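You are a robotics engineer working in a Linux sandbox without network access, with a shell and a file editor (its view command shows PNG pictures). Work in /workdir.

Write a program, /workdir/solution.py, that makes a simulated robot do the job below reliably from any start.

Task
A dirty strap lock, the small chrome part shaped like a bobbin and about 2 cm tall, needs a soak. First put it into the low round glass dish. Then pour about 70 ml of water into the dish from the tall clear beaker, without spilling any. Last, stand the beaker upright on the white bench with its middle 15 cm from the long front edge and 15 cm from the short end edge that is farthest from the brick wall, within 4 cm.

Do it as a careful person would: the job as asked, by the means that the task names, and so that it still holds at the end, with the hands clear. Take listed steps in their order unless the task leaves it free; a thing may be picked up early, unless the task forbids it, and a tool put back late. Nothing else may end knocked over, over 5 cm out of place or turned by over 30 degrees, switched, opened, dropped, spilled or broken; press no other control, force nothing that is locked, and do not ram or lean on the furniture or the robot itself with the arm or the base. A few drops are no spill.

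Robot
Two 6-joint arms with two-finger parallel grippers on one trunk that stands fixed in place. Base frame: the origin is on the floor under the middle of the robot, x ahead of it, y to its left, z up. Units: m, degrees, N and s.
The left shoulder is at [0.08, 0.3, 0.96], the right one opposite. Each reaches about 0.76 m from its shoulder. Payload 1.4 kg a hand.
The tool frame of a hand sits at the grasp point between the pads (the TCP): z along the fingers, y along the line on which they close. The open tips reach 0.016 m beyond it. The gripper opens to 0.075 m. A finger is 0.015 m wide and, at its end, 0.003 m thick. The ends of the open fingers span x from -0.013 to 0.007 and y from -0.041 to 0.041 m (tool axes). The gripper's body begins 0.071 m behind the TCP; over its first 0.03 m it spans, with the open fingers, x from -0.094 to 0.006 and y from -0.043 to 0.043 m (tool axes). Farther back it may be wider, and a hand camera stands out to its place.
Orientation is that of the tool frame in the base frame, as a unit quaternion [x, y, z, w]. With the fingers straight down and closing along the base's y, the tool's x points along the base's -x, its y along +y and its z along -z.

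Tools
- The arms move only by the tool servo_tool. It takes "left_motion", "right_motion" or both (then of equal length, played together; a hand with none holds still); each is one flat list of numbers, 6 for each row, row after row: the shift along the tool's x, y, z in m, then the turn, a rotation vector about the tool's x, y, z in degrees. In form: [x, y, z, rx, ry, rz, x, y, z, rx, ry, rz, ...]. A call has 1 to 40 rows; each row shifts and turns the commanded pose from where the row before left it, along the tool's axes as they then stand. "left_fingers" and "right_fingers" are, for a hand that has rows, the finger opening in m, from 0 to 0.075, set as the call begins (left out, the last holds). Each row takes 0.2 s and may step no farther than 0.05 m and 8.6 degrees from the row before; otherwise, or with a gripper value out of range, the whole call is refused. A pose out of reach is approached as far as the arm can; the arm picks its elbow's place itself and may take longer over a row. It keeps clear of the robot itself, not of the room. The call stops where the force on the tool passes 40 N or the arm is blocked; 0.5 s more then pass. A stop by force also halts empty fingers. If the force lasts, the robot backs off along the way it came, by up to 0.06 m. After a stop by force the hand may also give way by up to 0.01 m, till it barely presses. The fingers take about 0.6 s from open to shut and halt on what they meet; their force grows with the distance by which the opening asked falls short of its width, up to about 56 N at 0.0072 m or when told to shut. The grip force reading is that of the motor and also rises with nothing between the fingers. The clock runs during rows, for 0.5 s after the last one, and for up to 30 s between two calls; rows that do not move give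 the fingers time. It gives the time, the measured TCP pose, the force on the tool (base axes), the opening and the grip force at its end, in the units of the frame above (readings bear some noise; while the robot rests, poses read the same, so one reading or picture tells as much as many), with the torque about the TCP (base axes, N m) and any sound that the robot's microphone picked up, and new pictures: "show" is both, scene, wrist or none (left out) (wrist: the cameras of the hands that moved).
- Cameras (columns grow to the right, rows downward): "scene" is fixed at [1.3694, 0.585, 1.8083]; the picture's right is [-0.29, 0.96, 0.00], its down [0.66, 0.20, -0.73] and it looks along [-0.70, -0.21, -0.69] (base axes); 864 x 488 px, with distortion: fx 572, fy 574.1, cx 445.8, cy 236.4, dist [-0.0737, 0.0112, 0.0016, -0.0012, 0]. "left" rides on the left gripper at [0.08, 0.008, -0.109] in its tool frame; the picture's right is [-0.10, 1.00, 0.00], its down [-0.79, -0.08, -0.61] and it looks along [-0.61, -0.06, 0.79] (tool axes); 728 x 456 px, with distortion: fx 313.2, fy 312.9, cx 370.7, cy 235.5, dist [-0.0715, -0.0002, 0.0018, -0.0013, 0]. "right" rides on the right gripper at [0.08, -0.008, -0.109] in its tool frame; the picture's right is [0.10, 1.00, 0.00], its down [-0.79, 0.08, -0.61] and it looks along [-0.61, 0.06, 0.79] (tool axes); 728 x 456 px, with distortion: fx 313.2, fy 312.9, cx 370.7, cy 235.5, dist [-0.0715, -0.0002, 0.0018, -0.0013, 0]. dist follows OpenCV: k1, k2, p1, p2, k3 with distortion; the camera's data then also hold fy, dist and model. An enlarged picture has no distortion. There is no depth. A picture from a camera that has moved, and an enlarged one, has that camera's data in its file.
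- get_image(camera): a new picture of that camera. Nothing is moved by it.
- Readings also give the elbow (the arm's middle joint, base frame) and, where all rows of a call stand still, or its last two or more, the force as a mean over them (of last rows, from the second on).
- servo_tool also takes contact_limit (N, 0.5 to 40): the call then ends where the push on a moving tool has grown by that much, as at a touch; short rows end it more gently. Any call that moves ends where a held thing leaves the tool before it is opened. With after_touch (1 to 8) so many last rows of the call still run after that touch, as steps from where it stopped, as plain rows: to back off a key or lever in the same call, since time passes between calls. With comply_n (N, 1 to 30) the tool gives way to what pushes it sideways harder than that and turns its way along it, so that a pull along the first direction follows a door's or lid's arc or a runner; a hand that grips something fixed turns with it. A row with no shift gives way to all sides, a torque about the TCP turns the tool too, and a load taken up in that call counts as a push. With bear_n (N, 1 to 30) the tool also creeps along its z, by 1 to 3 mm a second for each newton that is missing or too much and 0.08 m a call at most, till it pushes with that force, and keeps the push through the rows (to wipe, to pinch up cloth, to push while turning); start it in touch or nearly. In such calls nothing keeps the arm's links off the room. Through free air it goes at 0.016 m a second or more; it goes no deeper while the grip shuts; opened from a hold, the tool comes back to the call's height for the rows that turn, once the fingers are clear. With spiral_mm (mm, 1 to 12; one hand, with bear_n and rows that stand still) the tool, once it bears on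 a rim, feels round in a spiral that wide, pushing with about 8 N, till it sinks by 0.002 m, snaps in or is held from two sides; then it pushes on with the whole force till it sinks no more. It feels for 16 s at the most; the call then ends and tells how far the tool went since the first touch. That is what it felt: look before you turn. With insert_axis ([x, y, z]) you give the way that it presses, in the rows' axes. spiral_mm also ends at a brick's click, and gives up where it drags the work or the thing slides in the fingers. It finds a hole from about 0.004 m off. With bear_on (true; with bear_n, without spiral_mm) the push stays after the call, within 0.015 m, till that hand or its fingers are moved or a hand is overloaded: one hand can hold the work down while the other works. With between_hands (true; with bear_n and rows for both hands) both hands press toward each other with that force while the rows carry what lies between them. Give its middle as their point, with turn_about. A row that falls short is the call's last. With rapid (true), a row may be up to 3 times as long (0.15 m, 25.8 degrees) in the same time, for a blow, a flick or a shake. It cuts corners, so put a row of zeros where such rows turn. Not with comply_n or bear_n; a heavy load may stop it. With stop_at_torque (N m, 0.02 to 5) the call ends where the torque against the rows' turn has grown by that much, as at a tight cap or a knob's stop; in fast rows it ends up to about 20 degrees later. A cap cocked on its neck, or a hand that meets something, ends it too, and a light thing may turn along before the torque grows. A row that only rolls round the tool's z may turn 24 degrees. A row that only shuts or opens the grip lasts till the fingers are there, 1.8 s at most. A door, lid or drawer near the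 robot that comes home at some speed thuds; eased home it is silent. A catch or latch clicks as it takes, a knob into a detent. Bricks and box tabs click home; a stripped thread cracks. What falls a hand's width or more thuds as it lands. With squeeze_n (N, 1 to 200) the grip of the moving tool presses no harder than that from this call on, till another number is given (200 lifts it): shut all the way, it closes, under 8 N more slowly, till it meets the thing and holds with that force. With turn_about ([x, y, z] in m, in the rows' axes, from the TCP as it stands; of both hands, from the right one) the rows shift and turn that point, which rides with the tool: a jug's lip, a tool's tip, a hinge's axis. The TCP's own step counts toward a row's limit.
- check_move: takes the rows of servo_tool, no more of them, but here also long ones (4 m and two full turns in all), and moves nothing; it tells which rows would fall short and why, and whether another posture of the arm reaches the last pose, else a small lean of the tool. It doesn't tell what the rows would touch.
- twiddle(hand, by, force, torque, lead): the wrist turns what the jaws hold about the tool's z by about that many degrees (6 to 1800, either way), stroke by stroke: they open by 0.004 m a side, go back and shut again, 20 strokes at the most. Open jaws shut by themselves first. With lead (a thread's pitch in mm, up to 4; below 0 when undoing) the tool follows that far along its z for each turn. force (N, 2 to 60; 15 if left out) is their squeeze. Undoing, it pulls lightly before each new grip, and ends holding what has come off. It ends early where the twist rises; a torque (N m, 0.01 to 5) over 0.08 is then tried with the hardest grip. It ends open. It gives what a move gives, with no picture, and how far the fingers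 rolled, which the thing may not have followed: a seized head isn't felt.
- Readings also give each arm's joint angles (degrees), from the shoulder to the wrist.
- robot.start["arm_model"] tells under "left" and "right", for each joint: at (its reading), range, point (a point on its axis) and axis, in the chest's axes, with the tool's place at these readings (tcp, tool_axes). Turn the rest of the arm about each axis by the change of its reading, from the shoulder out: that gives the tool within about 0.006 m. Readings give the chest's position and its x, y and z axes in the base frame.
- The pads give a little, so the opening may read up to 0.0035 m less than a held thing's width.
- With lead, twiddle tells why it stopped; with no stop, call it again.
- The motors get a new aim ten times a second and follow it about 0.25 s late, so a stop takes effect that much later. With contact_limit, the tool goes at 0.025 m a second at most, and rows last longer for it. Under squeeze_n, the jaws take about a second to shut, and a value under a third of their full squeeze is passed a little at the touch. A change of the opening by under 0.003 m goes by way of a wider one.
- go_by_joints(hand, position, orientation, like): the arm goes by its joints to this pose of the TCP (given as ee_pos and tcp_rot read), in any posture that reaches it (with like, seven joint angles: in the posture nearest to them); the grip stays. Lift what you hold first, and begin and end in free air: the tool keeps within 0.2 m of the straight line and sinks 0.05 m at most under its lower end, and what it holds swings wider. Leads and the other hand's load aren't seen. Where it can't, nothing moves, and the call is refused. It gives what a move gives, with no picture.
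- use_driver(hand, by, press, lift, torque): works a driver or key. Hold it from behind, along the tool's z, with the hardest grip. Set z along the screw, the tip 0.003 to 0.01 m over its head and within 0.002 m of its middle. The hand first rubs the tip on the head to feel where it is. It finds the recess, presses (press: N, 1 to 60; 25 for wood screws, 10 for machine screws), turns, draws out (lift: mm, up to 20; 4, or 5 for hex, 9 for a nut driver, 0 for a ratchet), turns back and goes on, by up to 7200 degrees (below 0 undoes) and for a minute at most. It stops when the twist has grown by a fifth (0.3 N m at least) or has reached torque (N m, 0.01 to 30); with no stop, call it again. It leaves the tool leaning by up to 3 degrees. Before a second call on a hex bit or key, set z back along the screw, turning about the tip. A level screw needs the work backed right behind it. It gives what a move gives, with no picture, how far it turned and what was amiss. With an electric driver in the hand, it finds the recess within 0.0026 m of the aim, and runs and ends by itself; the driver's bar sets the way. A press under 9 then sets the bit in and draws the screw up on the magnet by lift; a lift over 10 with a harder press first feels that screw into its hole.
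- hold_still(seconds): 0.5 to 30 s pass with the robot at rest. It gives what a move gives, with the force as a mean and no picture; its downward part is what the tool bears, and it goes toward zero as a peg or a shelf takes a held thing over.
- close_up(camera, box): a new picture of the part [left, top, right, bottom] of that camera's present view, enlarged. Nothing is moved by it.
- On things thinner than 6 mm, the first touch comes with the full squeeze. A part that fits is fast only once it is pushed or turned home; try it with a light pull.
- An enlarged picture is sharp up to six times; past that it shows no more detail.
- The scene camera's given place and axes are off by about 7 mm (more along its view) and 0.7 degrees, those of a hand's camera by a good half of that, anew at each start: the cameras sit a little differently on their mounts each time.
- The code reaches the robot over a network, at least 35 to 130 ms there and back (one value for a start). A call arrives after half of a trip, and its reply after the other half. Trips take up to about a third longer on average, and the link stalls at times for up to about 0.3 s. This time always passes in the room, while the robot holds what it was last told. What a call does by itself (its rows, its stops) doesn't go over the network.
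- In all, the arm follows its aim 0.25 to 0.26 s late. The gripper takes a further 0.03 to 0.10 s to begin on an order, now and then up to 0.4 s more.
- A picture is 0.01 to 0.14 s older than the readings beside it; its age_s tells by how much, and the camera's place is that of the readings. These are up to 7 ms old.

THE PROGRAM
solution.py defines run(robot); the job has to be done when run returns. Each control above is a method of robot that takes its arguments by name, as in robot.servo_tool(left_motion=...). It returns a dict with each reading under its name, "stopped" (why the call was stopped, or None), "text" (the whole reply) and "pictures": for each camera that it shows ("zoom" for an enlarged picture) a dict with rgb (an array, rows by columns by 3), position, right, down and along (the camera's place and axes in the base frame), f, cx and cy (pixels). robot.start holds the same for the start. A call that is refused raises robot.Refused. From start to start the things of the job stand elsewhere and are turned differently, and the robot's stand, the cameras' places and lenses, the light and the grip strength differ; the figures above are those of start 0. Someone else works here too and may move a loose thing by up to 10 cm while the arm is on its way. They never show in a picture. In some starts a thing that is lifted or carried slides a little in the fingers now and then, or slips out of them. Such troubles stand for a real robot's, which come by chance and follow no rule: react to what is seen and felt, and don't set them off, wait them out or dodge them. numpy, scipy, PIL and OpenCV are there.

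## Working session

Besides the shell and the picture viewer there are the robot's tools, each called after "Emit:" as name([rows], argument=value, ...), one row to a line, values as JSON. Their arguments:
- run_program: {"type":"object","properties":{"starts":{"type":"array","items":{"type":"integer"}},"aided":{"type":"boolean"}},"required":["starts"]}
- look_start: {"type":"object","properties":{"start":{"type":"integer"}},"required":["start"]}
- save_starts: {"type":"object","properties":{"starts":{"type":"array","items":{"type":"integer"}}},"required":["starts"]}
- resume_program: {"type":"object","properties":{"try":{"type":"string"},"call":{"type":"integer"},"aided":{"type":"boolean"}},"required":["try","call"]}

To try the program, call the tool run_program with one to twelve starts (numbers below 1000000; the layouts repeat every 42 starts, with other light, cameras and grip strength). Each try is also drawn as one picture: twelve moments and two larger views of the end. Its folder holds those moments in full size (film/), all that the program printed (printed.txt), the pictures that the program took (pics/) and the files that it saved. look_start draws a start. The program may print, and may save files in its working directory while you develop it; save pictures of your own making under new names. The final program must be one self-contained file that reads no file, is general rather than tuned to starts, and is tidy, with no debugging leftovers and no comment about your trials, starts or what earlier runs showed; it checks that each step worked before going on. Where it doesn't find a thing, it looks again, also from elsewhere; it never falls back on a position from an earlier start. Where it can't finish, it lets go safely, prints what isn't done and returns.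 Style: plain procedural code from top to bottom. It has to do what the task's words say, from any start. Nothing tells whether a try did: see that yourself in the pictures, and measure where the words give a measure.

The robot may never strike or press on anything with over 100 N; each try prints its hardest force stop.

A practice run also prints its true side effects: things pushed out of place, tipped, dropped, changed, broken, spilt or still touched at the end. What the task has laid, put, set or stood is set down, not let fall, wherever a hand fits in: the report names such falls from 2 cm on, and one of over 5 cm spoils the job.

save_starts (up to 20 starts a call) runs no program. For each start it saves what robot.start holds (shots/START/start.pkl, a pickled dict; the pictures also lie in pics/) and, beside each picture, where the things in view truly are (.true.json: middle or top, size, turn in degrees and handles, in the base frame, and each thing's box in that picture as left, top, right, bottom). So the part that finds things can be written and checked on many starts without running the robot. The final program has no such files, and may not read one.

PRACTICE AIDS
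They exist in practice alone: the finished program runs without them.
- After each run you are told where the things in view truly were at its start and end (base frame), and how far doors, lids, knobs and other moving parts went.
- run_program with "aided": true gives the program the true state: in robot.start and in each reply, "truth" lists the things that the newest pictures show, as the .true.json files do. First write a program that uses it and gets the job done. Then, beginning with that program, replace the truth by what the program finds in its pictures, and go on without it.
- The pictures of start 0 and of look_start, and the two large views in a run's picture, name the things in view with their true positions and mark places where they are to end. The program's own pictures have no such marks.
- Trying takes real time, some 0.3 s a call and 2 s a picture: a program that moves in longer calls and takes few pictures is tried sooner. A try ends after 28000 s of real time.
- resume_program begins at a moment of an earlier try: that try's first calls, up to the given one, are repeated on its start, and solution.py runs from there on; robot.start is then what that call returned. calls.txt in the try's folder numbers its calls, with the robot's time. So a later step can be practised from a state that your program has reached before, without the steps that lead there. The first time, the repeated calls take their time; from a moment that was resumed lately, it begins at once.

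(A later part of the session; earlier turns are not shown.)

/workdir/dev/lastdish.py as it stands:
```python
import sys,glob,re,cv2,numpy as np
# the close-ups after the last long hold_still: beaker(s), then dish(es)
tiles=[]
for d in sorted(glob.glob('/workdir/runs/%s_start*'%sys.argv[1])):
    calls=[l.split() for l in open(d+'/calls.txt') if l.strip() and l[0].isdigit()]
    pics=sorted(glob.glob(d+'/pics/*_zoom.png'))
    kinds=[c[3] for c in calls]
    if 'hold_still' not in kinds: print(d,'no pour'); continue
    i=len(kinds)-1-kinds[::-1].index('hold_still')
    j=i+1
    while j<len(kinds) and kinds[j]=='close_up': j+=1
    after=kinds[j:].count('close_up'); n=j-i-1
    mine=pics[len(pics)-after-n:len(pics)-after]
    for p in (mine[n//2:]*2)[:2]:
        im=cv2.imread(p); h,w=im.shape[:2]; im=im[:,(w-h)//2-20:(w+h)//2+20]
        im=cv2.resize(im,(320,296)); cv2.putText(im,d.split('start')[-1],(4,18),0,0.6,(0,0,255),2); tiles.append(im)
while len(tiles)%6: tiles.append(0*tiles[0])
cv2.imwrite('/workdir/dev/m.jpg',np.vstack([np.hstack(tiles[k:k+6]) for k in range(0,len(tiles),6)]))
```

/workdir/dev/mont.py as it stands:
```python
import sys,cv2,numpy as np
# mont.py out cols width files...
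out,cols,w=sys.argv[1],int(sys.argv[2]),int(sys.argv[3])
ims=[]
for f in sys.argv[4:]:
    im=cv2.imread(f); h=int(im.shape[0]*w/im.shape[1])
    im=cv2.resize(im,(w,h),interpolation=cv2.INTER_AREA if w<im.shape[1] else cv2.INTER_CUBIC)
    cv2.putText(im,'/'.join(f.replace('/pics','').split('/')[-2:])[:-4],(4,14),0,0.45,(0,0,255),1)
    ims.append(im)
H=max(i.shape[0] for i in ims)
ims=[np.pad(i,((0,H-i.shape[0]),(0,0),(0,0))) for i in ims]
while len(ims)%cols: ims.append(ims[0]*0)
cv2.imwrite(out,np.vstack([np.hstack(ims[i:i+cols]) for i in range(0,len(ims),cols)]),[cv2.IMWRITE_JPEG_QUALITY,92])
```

```bash
cd /workdir; python dev/lastdish.py 039; awk '$1>150' runs/039_start313/calls.txt | awk '{printf "%s:%s:%s ", $1,$2,substr($4,1,5)}'; echo; ls runs/039_start313/pics/*.png | tail -70 | xargs -n1 basename | tr '\n' ' '; echo; grep -n -i 'tilt\|poured\|votes' runs/037_start218/log.txt | cut -c1-170 | tail -50
```

```text
151:164.2:close 152:164.4:close 153:165.6:hold_ 154:165.6:close 155:165.8:close 156:166.2:close 157:168.4:servo 158:170.5:hold_ 159:170.6:close 160:170.8:close 161:171.9:hold_ 162:172.0:close 163:172.2:close 164:173.4:hold_ 165:173.4:close 166:173.6:close 167:174.8:hold_ 168:174.8:close 169:175.0:close 170:175.2:close 171:176.5:servo 172:178.6:hold_ 173:178.6:close 174:178.8:close 175:179.0:close 176:180.5:servo 177:182.5:hold_ 178:182.6:close 179:182.8:close 180:182.9:close 181:184.4:servo 182:186.5:hold_ 183:186.5:close 184:186.7:close 185:187.9:hold_ 186:187.9:close 187:188.2:close 188:188.3:close 189:189.8:servo 190:191.9:hold_ 191:191.9:close 192:192.2:close 193:196.3:servo 194:199.8:hold_ 195:206.4:servo 196:209.9:hold_ 197:210.0:close 198:210.4:close 199:210.8:close 200:211.0:close 201:213.8:servo 202:217.9:servo 203:218.0:close 204:218.3:close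 205:221.4:servo 206:221.5:close 207:221.9:close 208:225.1:servo 209:225.1:close 210:225.5:close 211:227.6:servo 212:228.5:servo 213:229.3:servo 214:231.7:servo 215:235.7:servo 216:239.3:servo 217:239.3:close 218:244.2:servo 219:244.3:close 220:245.1:close 221:245.5:close 222:247.6:servo 223:247.7:close 224:249.4:servo 225:249.5:close 226:250.0:close 227:250.3:close 228:252.8:servo 229:254.8:servo 230:256.4:servo 231:256.4:close 232:259.6:servo 233:259.6:close 234:260.0:close 235:262.8:servo 236:262.8:close 237:263.2:close 238:265.3:servo 239:266.1:servo 240:266.8:servo 241:268.6:servo 242:272.6:servo 243:276.4:servo 244:276.4:close 
137_zoom.png 140_zoom.png 141_zoom.png 143_zoom.png 144_zoom.png 145_zoom.png 149_zoom.png 150_zoom.png 151_zoom.png 155_zoom.png 156_zoom.png 157_zoom.png 158_zoom.png 165_zoom.png 166_zoom.png 168_zoom.png 169_zoom.png 171_zoom.png 172_zoom.png 174_zoom.png 175_zoom.png 177_zoom.png 178_zoom.png 179_zoom.png 183_zoom.png 184_zoom.png 186_zoom.png 187_zoom.png 189_zoom.png 190_zoom.png 192_zoom.png 193_zoom.png 195_zoom.png 198_zoom.png 199_zoom.png 200_zoom.png 203_zoom.png 204_zoom.png 205_zoom.png 209_zoom.png 210_zoom.png 212_zoom.png 213_zoom.png 214_zoom.png 217_zoom.png 218_zoom.png 225_zoom.png 226_zoom.png 227_zoom.png 228_zoom.png 231_zoom.png 232_zoom.png 235_zoom.png 236_zoom.png 238_zoom.png 239_zoom.png 247_zoom.png 249_zoom.png 250_zoom.png 251_zoom.png 253_zoom.png 256_zoom.png 257_zoom.png 258_zoom.png 262_zoom.png 264_zoom.png 265_zoom.png 268_zoom.png 269_zoom.png 276_zoom.png 
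123:210.1 TILT cmd 1.2 est 0.9 lag [ 0.3 -1.   2.4]
129:218.4 TILT cmd 36.5 est 36.6 lag [-0.1 -0.  -1.7]
135:224.4 TILT cmd 53.5 est 53.4 lag [ 0.4  0.  -1.2]
145:238.1 TILT cmd 65.1 est 65.2 lag [-1.  -1.  -2.1]
154:244.7 TILT cmd 66.3 est 66.5 lag [-1.  -1.2  5.3]
163:250.8 TILT cmd 67.1 est 66.8 lag [-1.4 -1.4  4.4]
172:256.7 TILT cmd 67.6 est 67.3 lag [-0.9 -0.9  5.3]
```

View /workdir/dev/m.jpg

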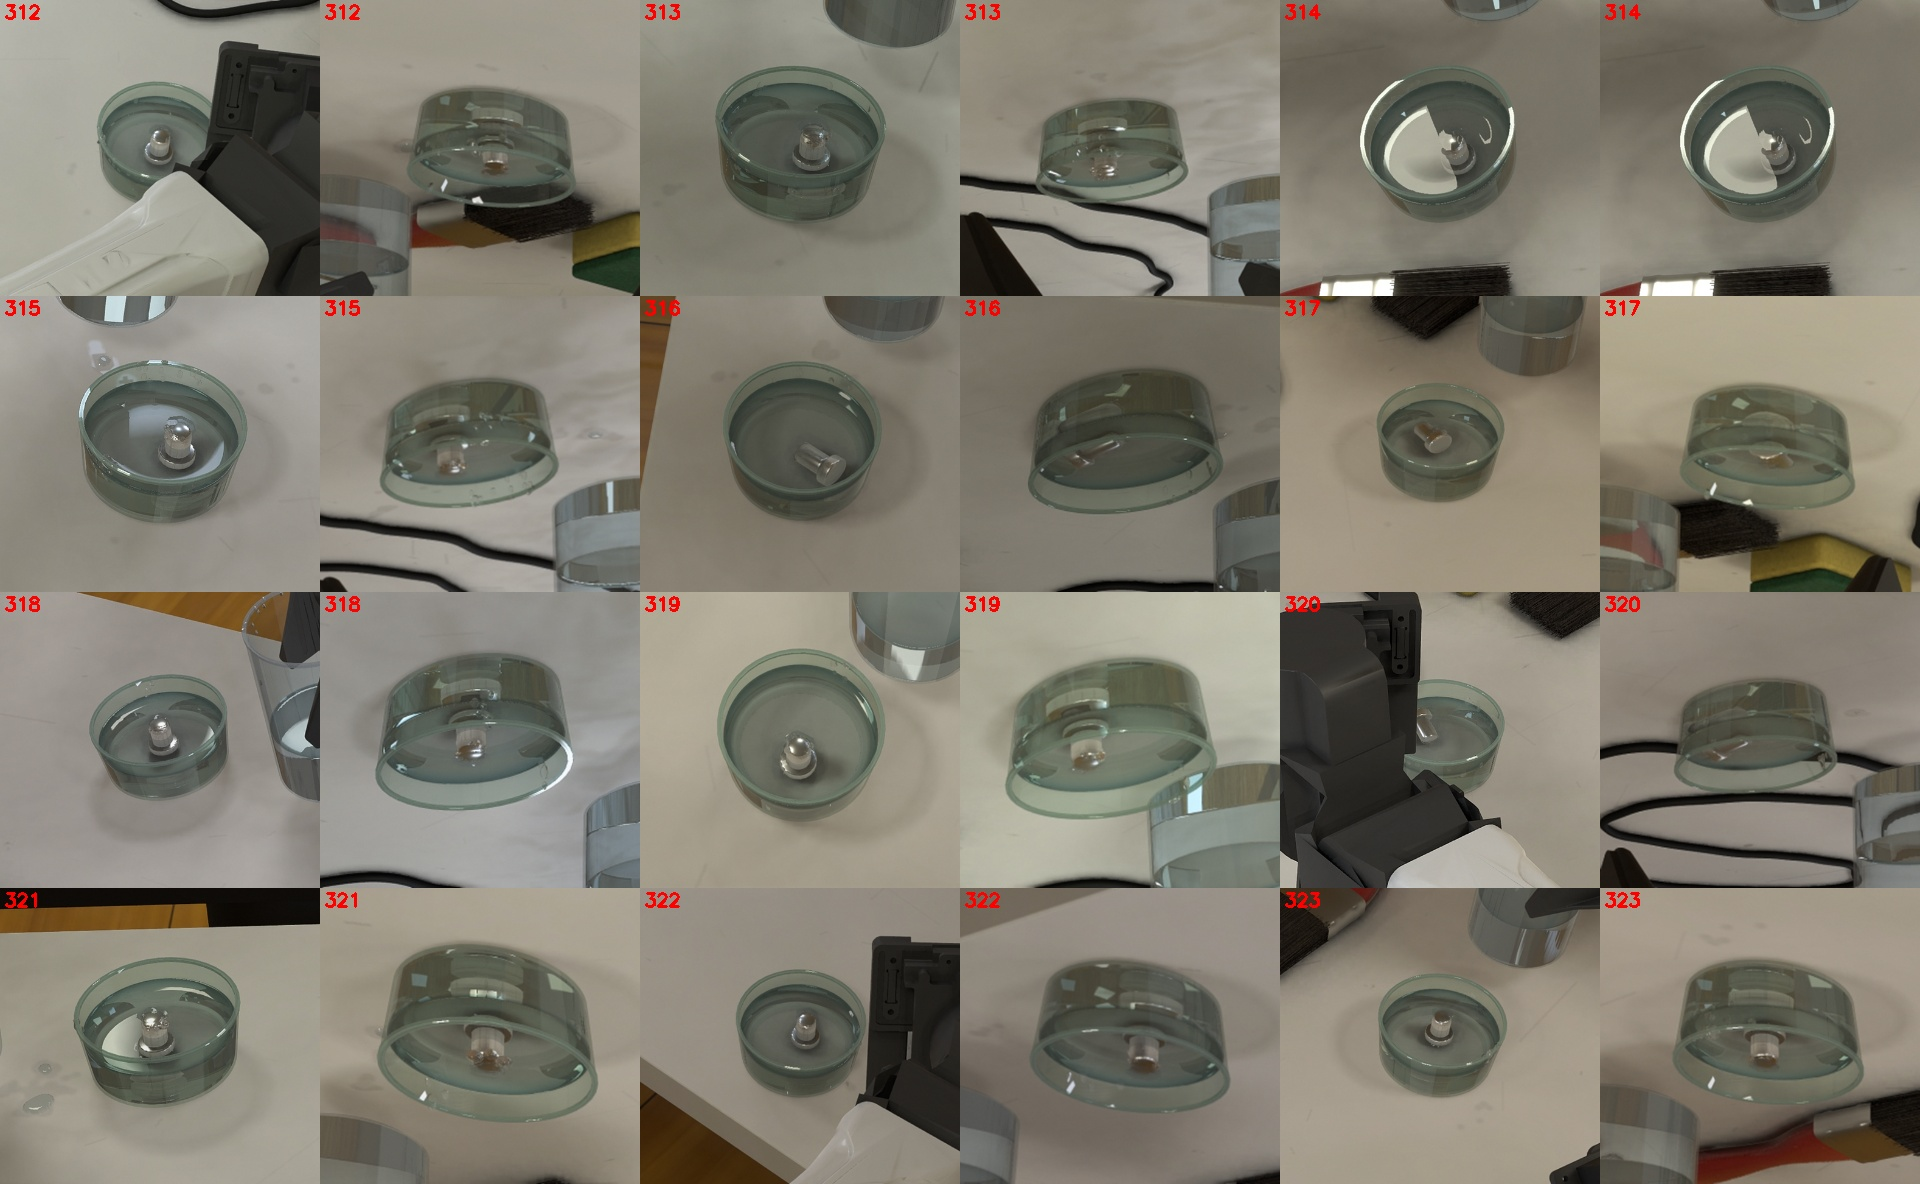

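```bash
cd /workdir; sed -n 140,190p runs/037_start218/log.txt | cut -c1-190; cat src/p6_debug.py; cd runs/039_start313/pics; python ../../../dev/mont.py /workdir/dev/m.jpg 4 480 183_zoom.png 184_zoom.png 192_zoom.png 193_zoom.png 198_zoom.png 199_zoom.png 203_zoom.png 204_zoom.png 209_zoom.png 210_zoom.png 212_zoom.png 213_zoom.png 217_zoom.png 218_zoom.png 227_zoom.png 228_zoom.png
```

```text
238.1 #69 left dish 0.30/0.26 NO d [ 5.   1.7 -3. ] lean 0.1
238.1 DISH 45.5 expected 45
238.1 #70 scene dish 0.32/0.23 NO d [ 1.2  0.  -0.3] lean 0.1
238.1 #71 left dish 0.32/0.27 NO d [ 5.9  1.8 -3.3] lean 0.2
238.1 DISH 45.5 expected 45
238.1 TILT cmd 65.1 est 65.2 lag [-1.  -1.  -2.1]
238.1 #72 right beaker 0.54/0.77 d [-1.4  0.4  0.2] lean 65.2
238.1   grip [-1.7 -0.1 86.2] [-0.2  0.3 -0. ]
244.7 #73 scene dish 0.31/0.23 NO d [0.8 0.6 0.4] lean 0.1
244.7 #74 left dish 0.46/0.35 NO d [ 4.9  2.5 -2.9] lean 0.1
244.7 DISH 54.5 expected 54
244.7 #75 scene dish 0.32/0.23 NO d [ 2.2 -1.5 -2.3] lean 0.1
244.7 #76 left dish 0.47/0.35 NO d [ 4.9  2.5 -3. ] lean 0.2
244.7 DISH 54.5 expected 54
244.7 TILT cmd 66.3 est 66.5 lag [-1.  -1.2  5.3]
244.7 #77 right beaker 0.56/0.78 d [ 0.1  0.1 -0.1] lean 66.3
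244.7   grip [-1.8 -0.2 86.2] [ 0.2  0.1 -0. ]
250.8 #78 scene dish 0.32/0.23 NO d [ 3.3 -3.2 -4.1] lean 0.1
250.8 #79 left dish 0.41/0.34 NO d [ 4.7  2.7 -2.8] lean 0.3
250.8 DISH 60.0 expected 60
250.8 #80 scene dish 0.32/0.24 NO d [ 3.9 -3.9 -5. ] lean 0.1
250.8 #81 left dish 0.42/0.34 NO d [ 4.9  2.6 -2.9] lean 0.2
250.8 DISH 60.0 expected 60
250.8 TILT cmd 67.1 est 66.8 lag [-1.4 -1.4  4.4]
250.8 #82 right beaker 0.57/0.78 d [ 0.1 -0.1  0. ] lean 66.7
250.8   grip [-1.8 -0.2 86.1] [0.1 0.1 0. ]
256.7 #83 scene dish 0.31/0.23 NO d [ 1.3 -0.3 -0.5] lean 0.1
256.7 #84 left dish 0.44/0.35 NO d [ 6.6  1.4 -3.8] lean 0.1
256.7 DISH 63.5 expected 64
256.7 #85 scene dish 0.31/0.23 NO d [ 1.5 -0.5 -0.9] lean 0.1
256.7 #86 left dish 0.44/0.35 NO d [ 6.   2.1 -3.5] lean 0.2
256.7 DISH 63.5 expected 64
256.7 TILT cmd 67.6 est 67.3 lag [-0.9 -0.9  5.3]
256.7 #87 right beaker 0.57/0.78 d [ 0.3 -0.3  0.2] lean 67.5
256.7   grip [-2.1 -0.2 85.7] [ 0.  -0.4 -0. ]
262.3 #88 scene dish 0.34/0.24 NO d [ 2.8 -2.3 -3.2] lean 0.1
262.3 #89 left dish 0.25/0.19 NO d [ 5.1  3.8 -3.3] lean 0.1
262.3 DISH 67.5 expected 67
280.1 #90 scene beaker 0.69/0.60 d [-0.7  3.1 10.1] lean 1.9
280.1    water scene beaker 33.6mm 102ml 0.52 | 105.8mm 351ml 0.33 | 10.8mm 28ml 0.19 |
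280.1 #91 left beaker 0.49/0.41 d [13.8 -4.2 -3.3] lean 0.4
280.1    water left beaker 33.4mm 102ml 0.53 | 20.0mm 58ml 0.32 | 69.0mm 221ml 0.23 |
280.1 #92 scene dish 0.52/0.40 d [-11.1  17.4  21.2] lean 0.1
280.1    water scene dish 26.6mm 86ml 0.29 | 30.8mm 105ml 0.15 |
280.1 #93 left dish 0.62/0.49 d [ 6.6  2.4 -3.5] lean 0.2
280.1    water left dish 25.4mm 80ml 0.48 | 21.0mm 61ml 0.13 | 11.0mm 20ml 0.02 |
280.1 route left [0.6 0. ] 0.6 [[34, 23, 117], [35, 26, 114], [34, 29, 113], [34, 33, 112], [33, 37, 111]]
287.6 choose beaker 0.2 right [-2.1 -0.2 85.7] 14 None
287.6 route right [0.5 0. ] 0.5 [[65, 1, 105], [60, -2, 105], [59, -9, 104], [62, -21, 104], [65, -32, 104]]
292.3 #94 right beaker 0.50/0.79 d [0.6 0.1 0.4] lean 0.5
292.3   grip [-2.8 -0.2 85.3] [-0.1 -0.3 -0. ]
import pickle, time, os  #D
DBG = {'t': 0, 'n': 0, 'ims': [], 'truth': {}, 'calls': 0}  #D
np.set_printoptions(precision=1, suppress=True, linewidth=200)  #D
def note(*a):  #D
    with open('log.txt', 'a') as f: print(DBG['t'], *a, file=f)  #D
def trace(arm, reply):  #D
    h = arm["hand"]; DBG['t'] = reply['t']  #D
    extra = [l for l in reply['text'].split('\n') if not l.startswith(('left_', 'right_', 'chest', 't:', 'stops so')) and 'allow a turn' not in l]  #D
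    e = (arm["read"][:3, 3] - arm["aim"][:3, 3]) * 1000  #D
    with open('trace.txt', 'a') as f: print(f"{reply['t']} {h} {arm['read'][:3, 3] * 1000} e={e} r={turn_between(arm['aim'], arm['read'])} gap={arm['gap']} g={reply[h + '_gripper_force']} q={arm['joints'].round()}", *extra, file=f)  #D
    if extra: note('!!', *extra); print('!!', reply['t'], *extra)  #D
def keep_truth(reply):  #D
    DBG['t'] = reply.get('t', DBG['t'])  #D
    for t in reply.get('truth', []): DBG['truth'][t['name'][:3]] = t  #D
def log_fit(world, camera, thing, picture, middle, score, ok, foot, axis, axes, reach, depth, lean):  #D
    shown = sample(np.float32(~picture["hidden"]), project(picture, outline(thing, foot, axis, picture["position"])[0])).mean()  #D
    DBG['n'] += 1; n = DBG['n']  #D
    note(f"#{n} {camera} {thing['name']} {score:.2f}/{shown:.2f}{'' if ok else ' NO'} d", (middle_of(thing, foot, axis) - middle) * 1000, 'lean %.1f' % np.degrees(np.arccos(min(axis[2], 1))))  #D
    os.makedirs('fits', exist_ok=True)  #D
    pickle.dump(dict(picture={**picture, 'rgb': cv2.imencode('.png', picture['rgb'])[1], 'hidden': np.packbits(picture['hidden'])}, camera=camera, name=thing['name'], middle=middle, axes=axes, reach=reach, depth=depth, lean=lean, score=score, shown=shown, foot=foot, axis=axis), open(f'fits/{n:03d}.pkl', 'wb'))  #D
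    im = picture['rgb'][:, :, ::-1].copy(); u = project(picture, outline(thing, foot, axis, picture['position'], 60)[0])  #D
    im[cv2.morphologyEx(np.uint8(picture['hidden']), cv2.MORPH_GRADIENT, np.ones((2, 2), np.uint8)) > 0] = (255, 0, 255)  #D
    c = (u.min(0) + u.max(0)) / 2; w = max(np.ptp(u, axis=0).max() * 0.65, 30); s = 100 / w  #D
    out = cv2.warpAffine(cv2.GaussianBlur(im, (0, 0), max(0.4 / s, 0.1)), np.array([[s, 0, -(c[0] - w) * s], [0, s, -(c[1] - w) * s]]), (200, 200))  #D
    for p in (u - c + w) * s: cv2.circle(out, (int(p[0] * 16), int(p[1] * 16)), 10, (0, 0, 255), -1, cv2.LINE_AA, 4)  #D
    if camera != 'scene': out = out[::-1, ::-1].copy()  #D
    cv2.putText(out, f"{n} {camera[0]} {score:.2f}/{shown:.2f}", (3, 14), 0, 0.5, (255, 0, 0) if ok else (0, 0, 255), 1 if ok else 2); DBG['ims'].append(out)  #D
def log_water(camera, thing, levels, votes):  #D
    open(f"fits/{DBG['n']:03d}.water", 'w')  #D
    pk = np.flatnonzero(votes == ndimage.maximum_filter1d(votes, 15)); pk = pk[np.argsort(-votes[pk])[:3]]  #D
    note('   water', camera, thing['name'], *['%.1fmm %.0fml %.2f |' % (levels[i] * 1000, content(thing, levels[i])[0], votes[i] - np.median(votes)) for i in pk])  #D
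def log_pour(world, arm, snap=False):  #D
    m, ax = held_beaker(arm); T = DBG['truth']  #D
    if snap and not DBG.get('snapped'): DBG['snapped'] = 1; p = look(world, 'scene', place_of(world, DISH) + 0.04 * UP, 0.08); cv2.imwrite(f"pour.jpg", p['rgb'][:, :, ::-1])  #D
    note('TILT cmd %.1f est %.1f' % (tilt_of(arm), np.degrees(np.arccos(ax[2]))), *(['true', T['bea'].get('tilt'), 'err', 1000 * (np.array(T['bea']['centre']) - T['gla']['centre'] - m + world['seen']['dish'][0])] if T else []), 'lag', 1000 * (arm['read'] - arm['aim'])[:3, 3])  #D
def log_end(world):  #D
    if world['poured']:  #D
        for th in (BEAKER, DISH):  #D
            a = np.arange(0, 300, 0.5); print('end', th['name'], a[water_votes(world, 'scene', th, *world['seen'][th['name']], a).argmax()], end='; ')  #D
        cv2.imwrite('end.jpg', look(world, 'scene', place_of(world, DISH), 0.11)['rgb'][:, :, ::-1])  #D
    ims = DBG['ims'] + [np.zeros((200, 200, 3), np.uint8)] * (-len(DBG['ims']) % 9)  #D
    for k in range(0, len(ims), 63): cv2.imwrite(f'fits{k // 63}.jpg', np.vstack([np.hstack(ims[i:i + 9]) for i in range(k, min(k + 63, len(ims)), 9)]))  #D
    print('t', DBG['t'], 'cpu', round(time.process_time()))  #D
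def dump(world, arm, *more):  #D
    w = {**world, 'robot': None, 'earlier tiles': [], 'arms': {h: {**a, 'robot': None, 'held': None} for h, a in world['arms'].items()}}  #D
    pickle.dump((w, arm['hand'], *more), open('state.pkl', 'wb')); note('DUMP')  #D
```

View /workdir/dev/m.jpg

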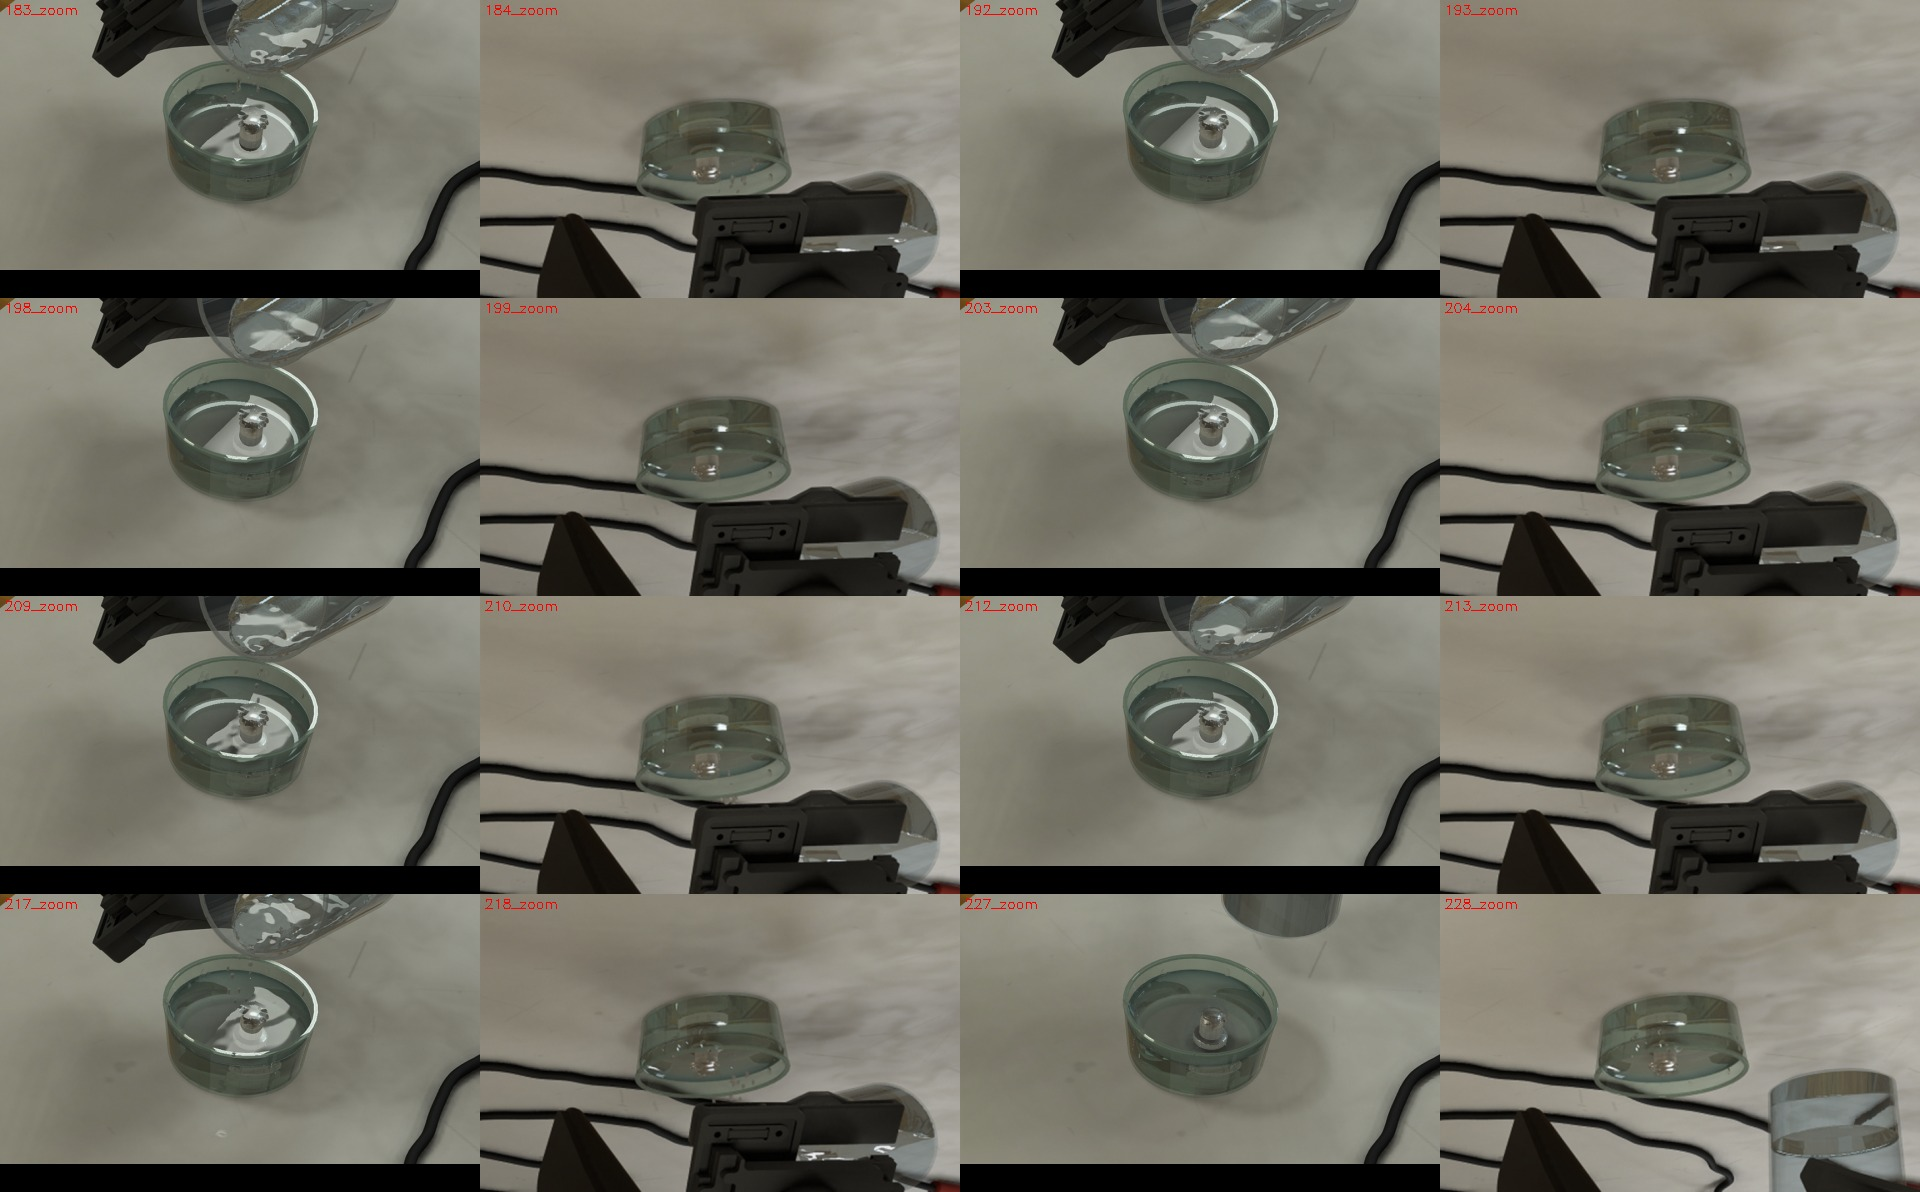

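Emit:
run_program(starts=[324,325,326,327,328,329,330,331,332,333,334,335])

```text
start 324: the program ran to its end; ended at 225 s after 191 calls; force stops 0; side effects: none; picture: runs/040_start324/film.png
truly, at the start (base frame, m): chrome strap lock middle [0.607, 0.147, 0.952], turned -50.0 degrees; glass cleaning dish middle [0.479, 0.03, 0.958], turned 166.0 degrees; beaker of water middle [0.433, 0.211, 0.995], turned -131.0 degrees; bench front strip top [0.515, 0.28, 0.94], turned 0.0 degrees; open-ended spanner middle [0.715, -0.279, 0.941], turned 5.0 degrees; dusting brush middle [0.67, -0.13, 0.948], turned 90.0 degrees
truly, at the end (base frame, m): chrome strap lock middle [0.483, 0.025, 0.956], turned -86.0 degrees; glass cleaning dish middle [0.479, 0.03, 0.958], turned 167.0 degrees; beaker of water middle [0.541, -0.167, 0.995], turned -166.0 degrees; bench front strip top [0.515, 0.28, 0.94], turned 0.0 degrees
The beaker holds 182 ml
70 ml have been poured
Done

start 325: the program ran to its end; ended at 261 s after 225 calls; force stops 0; side effects: none; picture: runs/040_start325/film.png
truly, at the start (base frame, m): chrome strap lock middle [0.488, 0.205, 0.952], turned -112.0 degrees; glass cleaning dish middle [0.511, -0.021, 0.958], turned -130.0 degrees; beaker of water middle [0.542, 0.271, 0.995], turned 3.0 degrees; bench front strip top [0.565, 0.23, 0.94], turned 0.0 degrees; dusting brush middle [0.72, -0.18, 0.948], turned 90.0 degrees
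truly, at the end (base frame, m): chrome strap lock middle [0.512, -0.022, 0.956], turned -166.0 degrees; glass cleaning dish middle [0.495, -0.011, 0.958], turned -125.0 degrees; beaker of water middle [0.59, -0.22, 0.995], turned -55.0 degrees; bench front strip top [0.565, 0.23, 0.94], turned 0.0 degrees
The beaker holds 181 ml
Looking again: the left arm stopped short (stopped in row 13 (left hand): the held thing left the tool; the commanded pose is now the measured one)
70 ml have been poured
Done

start 326: the program ran to its end; ended at 270 s after 199 calls; force stops 0; side effects: none; picture: runs/040_start326/film.png
truly, at the start (base frame, m): chrome strap lock middle [0.501, 0.179, 0.952], turned 128.0 degrees; glass cleaning dish middle [0.616, 0.02, 0.958], turned -178.0 degrees; beaker of water middle [0.6, 0.297, 0.995], turned 100.0 degrees; bench front strip top [0.565, 0.33, 0.94], turned 0.0 degrees
truly, at the end (base frame, m): chrome strap lock middle [0.612, 0.015, 0.956], turned 118.0 degrees; glass cleaning dish middle [0.616, 0.02, 0.958], turned -178.0 degrees; beaker of water middle [0.586, -0.119, 0.995], turned 49.0 degrees; bench front strip top [0.565, 0.33, 0.94], turned 0.0 degrees
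The beaker holds 182 ml
Looking again: the left hand doesn't see the beaker where it was
66 ml have been poured
Done

start 327: the program ran to its end; ended at 288 s after 206 calls; force stops 0; side effects: none; picture: runs/040_start327/film.png
truly, at the start (base frame, m): chrome strap lock middle [0.599, -0.162, 0.952], turned 39.0 degrees; glass cleaning dish middle [0.687, -0.053, 0.958], turned -4.0 degrees; beaker of water middle [0.698, 0.069, 0.995], turned 73.0 degrees; bench front strip top [0.615, 0.08, 0.94], turned 0.0 degrees
truly, at the end (base frame, m): chrome strap lock middle [0.674, -0.059, 0.956], turned 45.0 degrees; glass cleaning dish middle [0.687, -0.053, 0.958], turned -4.0 degrees; beaker of water middle [0.628, -0.352, 0.995], turned 39.0 degrees; bench front strip top [0.615, 0.08, 0.94], turned 0.0 degrees
truly, parts that move: amplifier power key slides from 0 (shut) to 2 (open) mm: -0 at the start, -0 to -0 on the way, -0 at the end; amplifier volume knob turns from 0 (shut) to 300 (open) degrees: 0 at the start, 0 to 0 on the way, 0 at the end; amplifier gain knob turns from 0 (shut) to 300 (open) degrees: 150 at the start, 150 to 150 on the way, 150 at the end
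The beaker holds 182 ml
Looking again: the right arm stopped short (stopped in row 20 (right hand): the held thing left the tool; the commanded pose is now the measured one)
73 ml have been poured
Done

start 328: the program ran to its end; ended at 326 s after 265 calls; force stops 0; side effects: none; picture: runs/040_start328/film.png
truly, at the start (base frame, m): chrome strap lock middle [0.564, 0.113, 0.952], turned 44.0 degrees; glass cleaning dish middle [0.564, -0.046, 0.958], turned 135.0 degrees; beaker of water middle [0.702, 0.027, 0.995], turned 8.0 degrees; bench front strip top [0.615, 0.18, 0.94], turned 0.0 degrees
truly, at the end (base frame, m): chrome strap lock middle [0.568, -0.049, 0.956], turned 32.0 degrees; glass cleaning dish middle [0.564, -0.046, 0.958], turned 135.0 degrees; beaker of water middle [0.627, -0.265, 0.995], turned -26.0 degrees; bench front strip top [0.615, 0.18, 0.94], turned 0.0 degrees
truly, parts that move: amplifier power key slides from 0 (shut) to 2 (open) mm: -0 at the start, -0 to -0 on the way, -0 at the end
The beaker holds 182 ml
Looking again: the left arm stopped short (stopped in row 16 (left hand): the held thing left the tool; the commanded pose is now the measured one)
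Looking again: the beaker has slid in the fingers
67 ml have been poured
Done

start 329: the program ran to its end; ended at 45 s after 43 calls; force stops 0; side effects: none; picture: runs/040_start329/film.png
truly, at the start (base frame, m): chrome strap lock middle [0.804, 0.091, 0.952], turned -6.0 degrees; glass cleaning dish middle [0.752, -0.006, 0.958], turned 88.0 degrees; beaker of water middle [0.824, 0.196, 0.995], turned 3.0 degrees; bench front strip top [0.916, 0.187, 0.94], turned -45.0 degrees; open-ended spanner middle [0.662, -0.349, 0.941], turned -40.0 degrees; dusting brush middle [0.735, -0.212, 0.948], turned 45.0 degrees
truly, at the end (base frame, m): chrome strap lock middle [0.804, 0.091, 0.952], turned -6.0 degrees; glass cleaning dish middle [0.752, -0.006, 0.958], turned 88.0 degrees; beaker of water middle [0.824, 0.196, 0.995], turned 3.0 degrees; bench front strip top [0.916, 0.187, 0.94], turned -45.0 degrees; open-ended spanner middle [0.662, -0.349, 0.941], turned -40.0 degrees
The beaker holds 180 ml
Not done: putting the strap lock into the dish, pouring the water, standing the beaker at its place (no way was found to move the strap lock within the arms' reach)

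start 330: the program ran to its end; ended at 289 s after 235 calls; force stops 0; side effects: none; picture: runs/040_start330/film.png
truly, at the start (base frame, m): chrome strap lock middle [0.586, 0.076, 0.952], turned 94.0 degrees; glass cleaning dish middle [0.625, -0.131, 0.958], turned 46.0 degrees; beaker of water middle [0.711, 0.161, 0.995], turned 78.0 degrees; bench front strip top [0.615, 0.18, 0.94], turned 0.0 degrees
truly, at the end (base frame, m): chrome strap lock middle [0.632, -0.133, 0.956], turned 77.0 degrees; glass cleaning dish middle [0.625, -0.131, 0.958], turned 47.0 degrees; beaker of water middle [0.632, -0.272, 0.995], turned 25.0 degrees; bench front strip top [0.615, 0.18, 0.94], turned 0.0 degrees
truly, parts that move: amplifier power key slides from 0 (shut) to 2 (open) mm: -0 at the start, -0 to -0 on the way, -0 at the end; amplifier gain knob turns from 0 (shut) to 300 (open) degrees: 150 at the start, 150 to 150 on the way, 150 at the end; amplifier volume knob turns from 0 (shut) to 300 (open) degrees: 0 at the start, 0 to 0 on the way, 0 at the end
The beaker holds 180 ml
Looking again: the beaker has slid in the fingers
68 ml have been poured
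Done

start 331: the program ran to its end; ended at 217 s after 194 calls; force stops 0; side effects: none; picture: runs/040_start331/film.png
truly, at the start (base frame, m): chrome strap lock middle [0.658, 0.245, 0.952], turned 20.0 degrees; glass cleaning dish middle [0.489, 0.074, 0.958], turned -87.0 degrees; beaker of water middle [0.497, 0.247, 0.995], turned 126.0 degrees; bench front strip top [0.565, 0.33, 0.94], turned 0.0 degrees
truly, at the end (base frame, m): glass cleaning dish middle [0.489, 0.074, 0.958], turned -87.0 degrees; beaker of water middle [0.587, -0.118, 0.995], turned 96.0 degrees; bench front strip top [0.565, 0.33, 0.94], turned 0.0 degrees
truly, parts that move: amplifier power key slides from 0 (shut) to 2 (open) mm: -0 at the start, -0 to -0 on the way, -0 at the end
The beaker holds 182 ml
75 ml have been poured
Done

start 332: the program ran to its end; ended at 245 s after 201 calls; force stops 0; side effects: none; picture: runs/040_start332/film.png
truly, at the start (base frame, m): chrome strap lock middle [0.532, -0.01, 0.952], turned 3.0 degrees; glass cleaning dish middle [0.453, -0.081, 0.958], turned -62.0 degrees; beaker of water middle [0.56, 0.247, 0.995], turned 101.0 degrees; bench front strip top [0.465, 0.23, 0.94], turned 0.0 degrees; open-ended spanner middle [0.665, -0.329, 0.941], turned 5.0 degrees; red lead plug middle [0.68, 0.542, 0.947], turned 0.0 degrees
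truly, at the end (base frame, m): chrome strap lock middle [0.455, -0.08, 0.956], turned 1.0 degrees; glass cleaning dish middle [0.454, -0.082, 0.958], turned -62.0 degrees; beaker of water middle [0.481, -0.219, 0.995], turned 49.0 degrees; bench front strip top [0.465, 0.23, 0.94], turned 0.0 degrees; open-ended spanner middle [0.665, -0.329, 0.941], turned 5.0 degrees; dusting brush middle [0.62, -0.18, 0.948], turned 90.0 degrees; red lead plug middle [0.68, 0.542, 0.947], turned 0.0 degrees
truly, parts that move: amplifier power key slides from 0 (shut) to 2 (open) mm: -0 at the start, -0 to -0 on the way, -0 at the end; amplifier volume knob turns from 0 (shut) to 300 (open) degrees: 0 at the start, 0 to 0 on the way, 0 at the end; tuner input socket turns from 0 (shut) to 360 (open) degrees: 0 at the start, 0 to 0 on the way, 0 at the end; amplifier gain knob turns from 0 (shut) to 300 (open) degrees: 150 at the start, 150 to 150 on the way, 150 at the end; tuner power key slides from 0 (shut) to 2 (open) mm: -0 at the start, -0 to -0 on the way, -0 at the end
The beaker holds 180 ml
76 ml have been poured
Done

start 333: the program ran to its end; ended at 34 s after 53 calls; force stops 0; side effects: none; picture: runs/040_start333/film.png
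truly, at the start (base frame, m): chrome strap lock middle [0.514, 0.133, 0.952], turned 29.0 degrees; glass cleaning dish middle [0.586, 0.121, 0.958], turned -93.0 degrees; beaker of water middle [0.57, 0.351, 0.995], turned -158.0 degrees; bench front strip top [0.565, 0.33, 0.94], turned 0.0 degrees
truly, at the end (base frame, m): chrome strap lock middle [0.514, 0.133, 0.952], turned 29.0 degrees; glass cleaning dish middle [0.586, 0.121, 0.958], turned -93.0 degrees; beaker of water middle [0.57, 0.351, 0.995], turned -158.0 degrees; bench front strip top [0.565, 0.33, 0.94], turned 0.0 degrees
Looking again: the bench's corner is not seen
Looking again: the bench's corner is not seen
Looking again: the bench's corner is not seen
Looking again: the bench's corner is not seen
Looking again: the bench's corner is not seen
Looking again: the bench's corner is not seen
Looking again: the bench's corner is not seen
Looking again: the bench's corner is not seen
Looking again: the bench's corner is not seen
Looking again: the bench's corner is not seen
Not done: putting the strap lock into the dish, pouring the water, standing the beaker at its place (the troubles did not end)

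start 334: the program ran to its end; ended at 260 s after 219 calls; force stops 0; side effects: none; picture: runs/040_start334/film.png
truly, at the start (base frame, m): chrome strap lock middle [0.499, 0.206, 0.952], turned -27.0 degrees; glass cleaning dish middle [0.588, 0.187, 0.958], turned -175.0 degrees; beaker of water middle [0.587, 0.319, 0.995], turned 19.0 degrees
truly, at the end (base frame, m): chrome strap lock middle [0.591, 0.19, 0.956], turned -24.0 degrees; glass cleaning dish middle [0.588, 0.187, 0.958], turned -175.0 degrees; beaker of water middle [0.58, -0.12, 0.995], turned -20.0 degrees; bench front strip top [0.565, 0.33, 0.94], turned 0.0 degrees
The beaker holds 180 ml
Looking again: the left hand doesn't see the strap lock where it was
68 ml have been poured
Done

start 335: the program ran to its end; ended at 272 s after 223 calls; force stops 0; side effects: none; picture: runs/040_start335/film.png
truly, at the start (base frame, m): chrome strap lock middle [0.582, 0.206, 0.952], turned -122.0 degrees; glass cleaning dish middle [0.677, 0.221, 0.958], turned -97.0 degrees; beaker of water middle [0.636, 0.363, 0.995], turned 78.0 degrees; bench front strip top [0.615, 0.38, 0.94], turned 0.0 degrees; open-ended spanner middle [0.815, -0.179, 0.941], turned 5.0 degrees
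truly, at the end (base frame, m): chrome strap lock middle [0.678, 0.222, 0.956], turned -119.0 degrees; glass cleaning dish middle [0.677, 0.221, 0.958], turned -97.0 degrees; beaker of water middle [0.636, -0.068, 0.995], turned 31.0 degrees; bench front strip top [0.615, 0.38, 0.94], turned 0.0 degrees
truly, parts that move: amplifier power key slides from 0 (shut) to 2 (open) mm: -0 at the start, -0 to -0 on the way, -0 at the end
The beaker holds 182 ml
70 ml have been poured
Done
```

```bash
cd /workdir; ls runs/040_start333/pics | head -20; python dev/mont.py dev/m.jpg 2 900 $(ls runs/040_start333/pics/*scene.png | sed -n '1p;3p') runs/040_start333/pics/000_left.png runs/040_start333/pics/000_right.png; cat runs/040_start333/pics/000_scene.json
```

```text
000_left.json
000_left.png
000_right.json
000_right.png
000_scene.json
000_scene.png
001_scene.json
001_scene.png
007_zoom.json
007_zoom.png
008_zoom.json
008_zoom.png
009_zoom.json
009_zoom.png
010_zoom.json
010_zoom.png
011_zoom.json
011_zoom.png
013_zoom.json
013_zoom.png
{"position": [0.3682, -0.6188, 1.7054], "right": [0.9919, -0.1271, 0.0], "down": [-0.0779, -0.6078, -0.7903], "along": [0.1005, 0.7839, -0.6127], "f": 624.7, "cx": 445.8, "cy": 236.4, "fy": 627.0, "dist": [-0.0737, 0.0112, 0.0016, -0.0012, 0], "model": "radial", "age_s": 0.035}
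```

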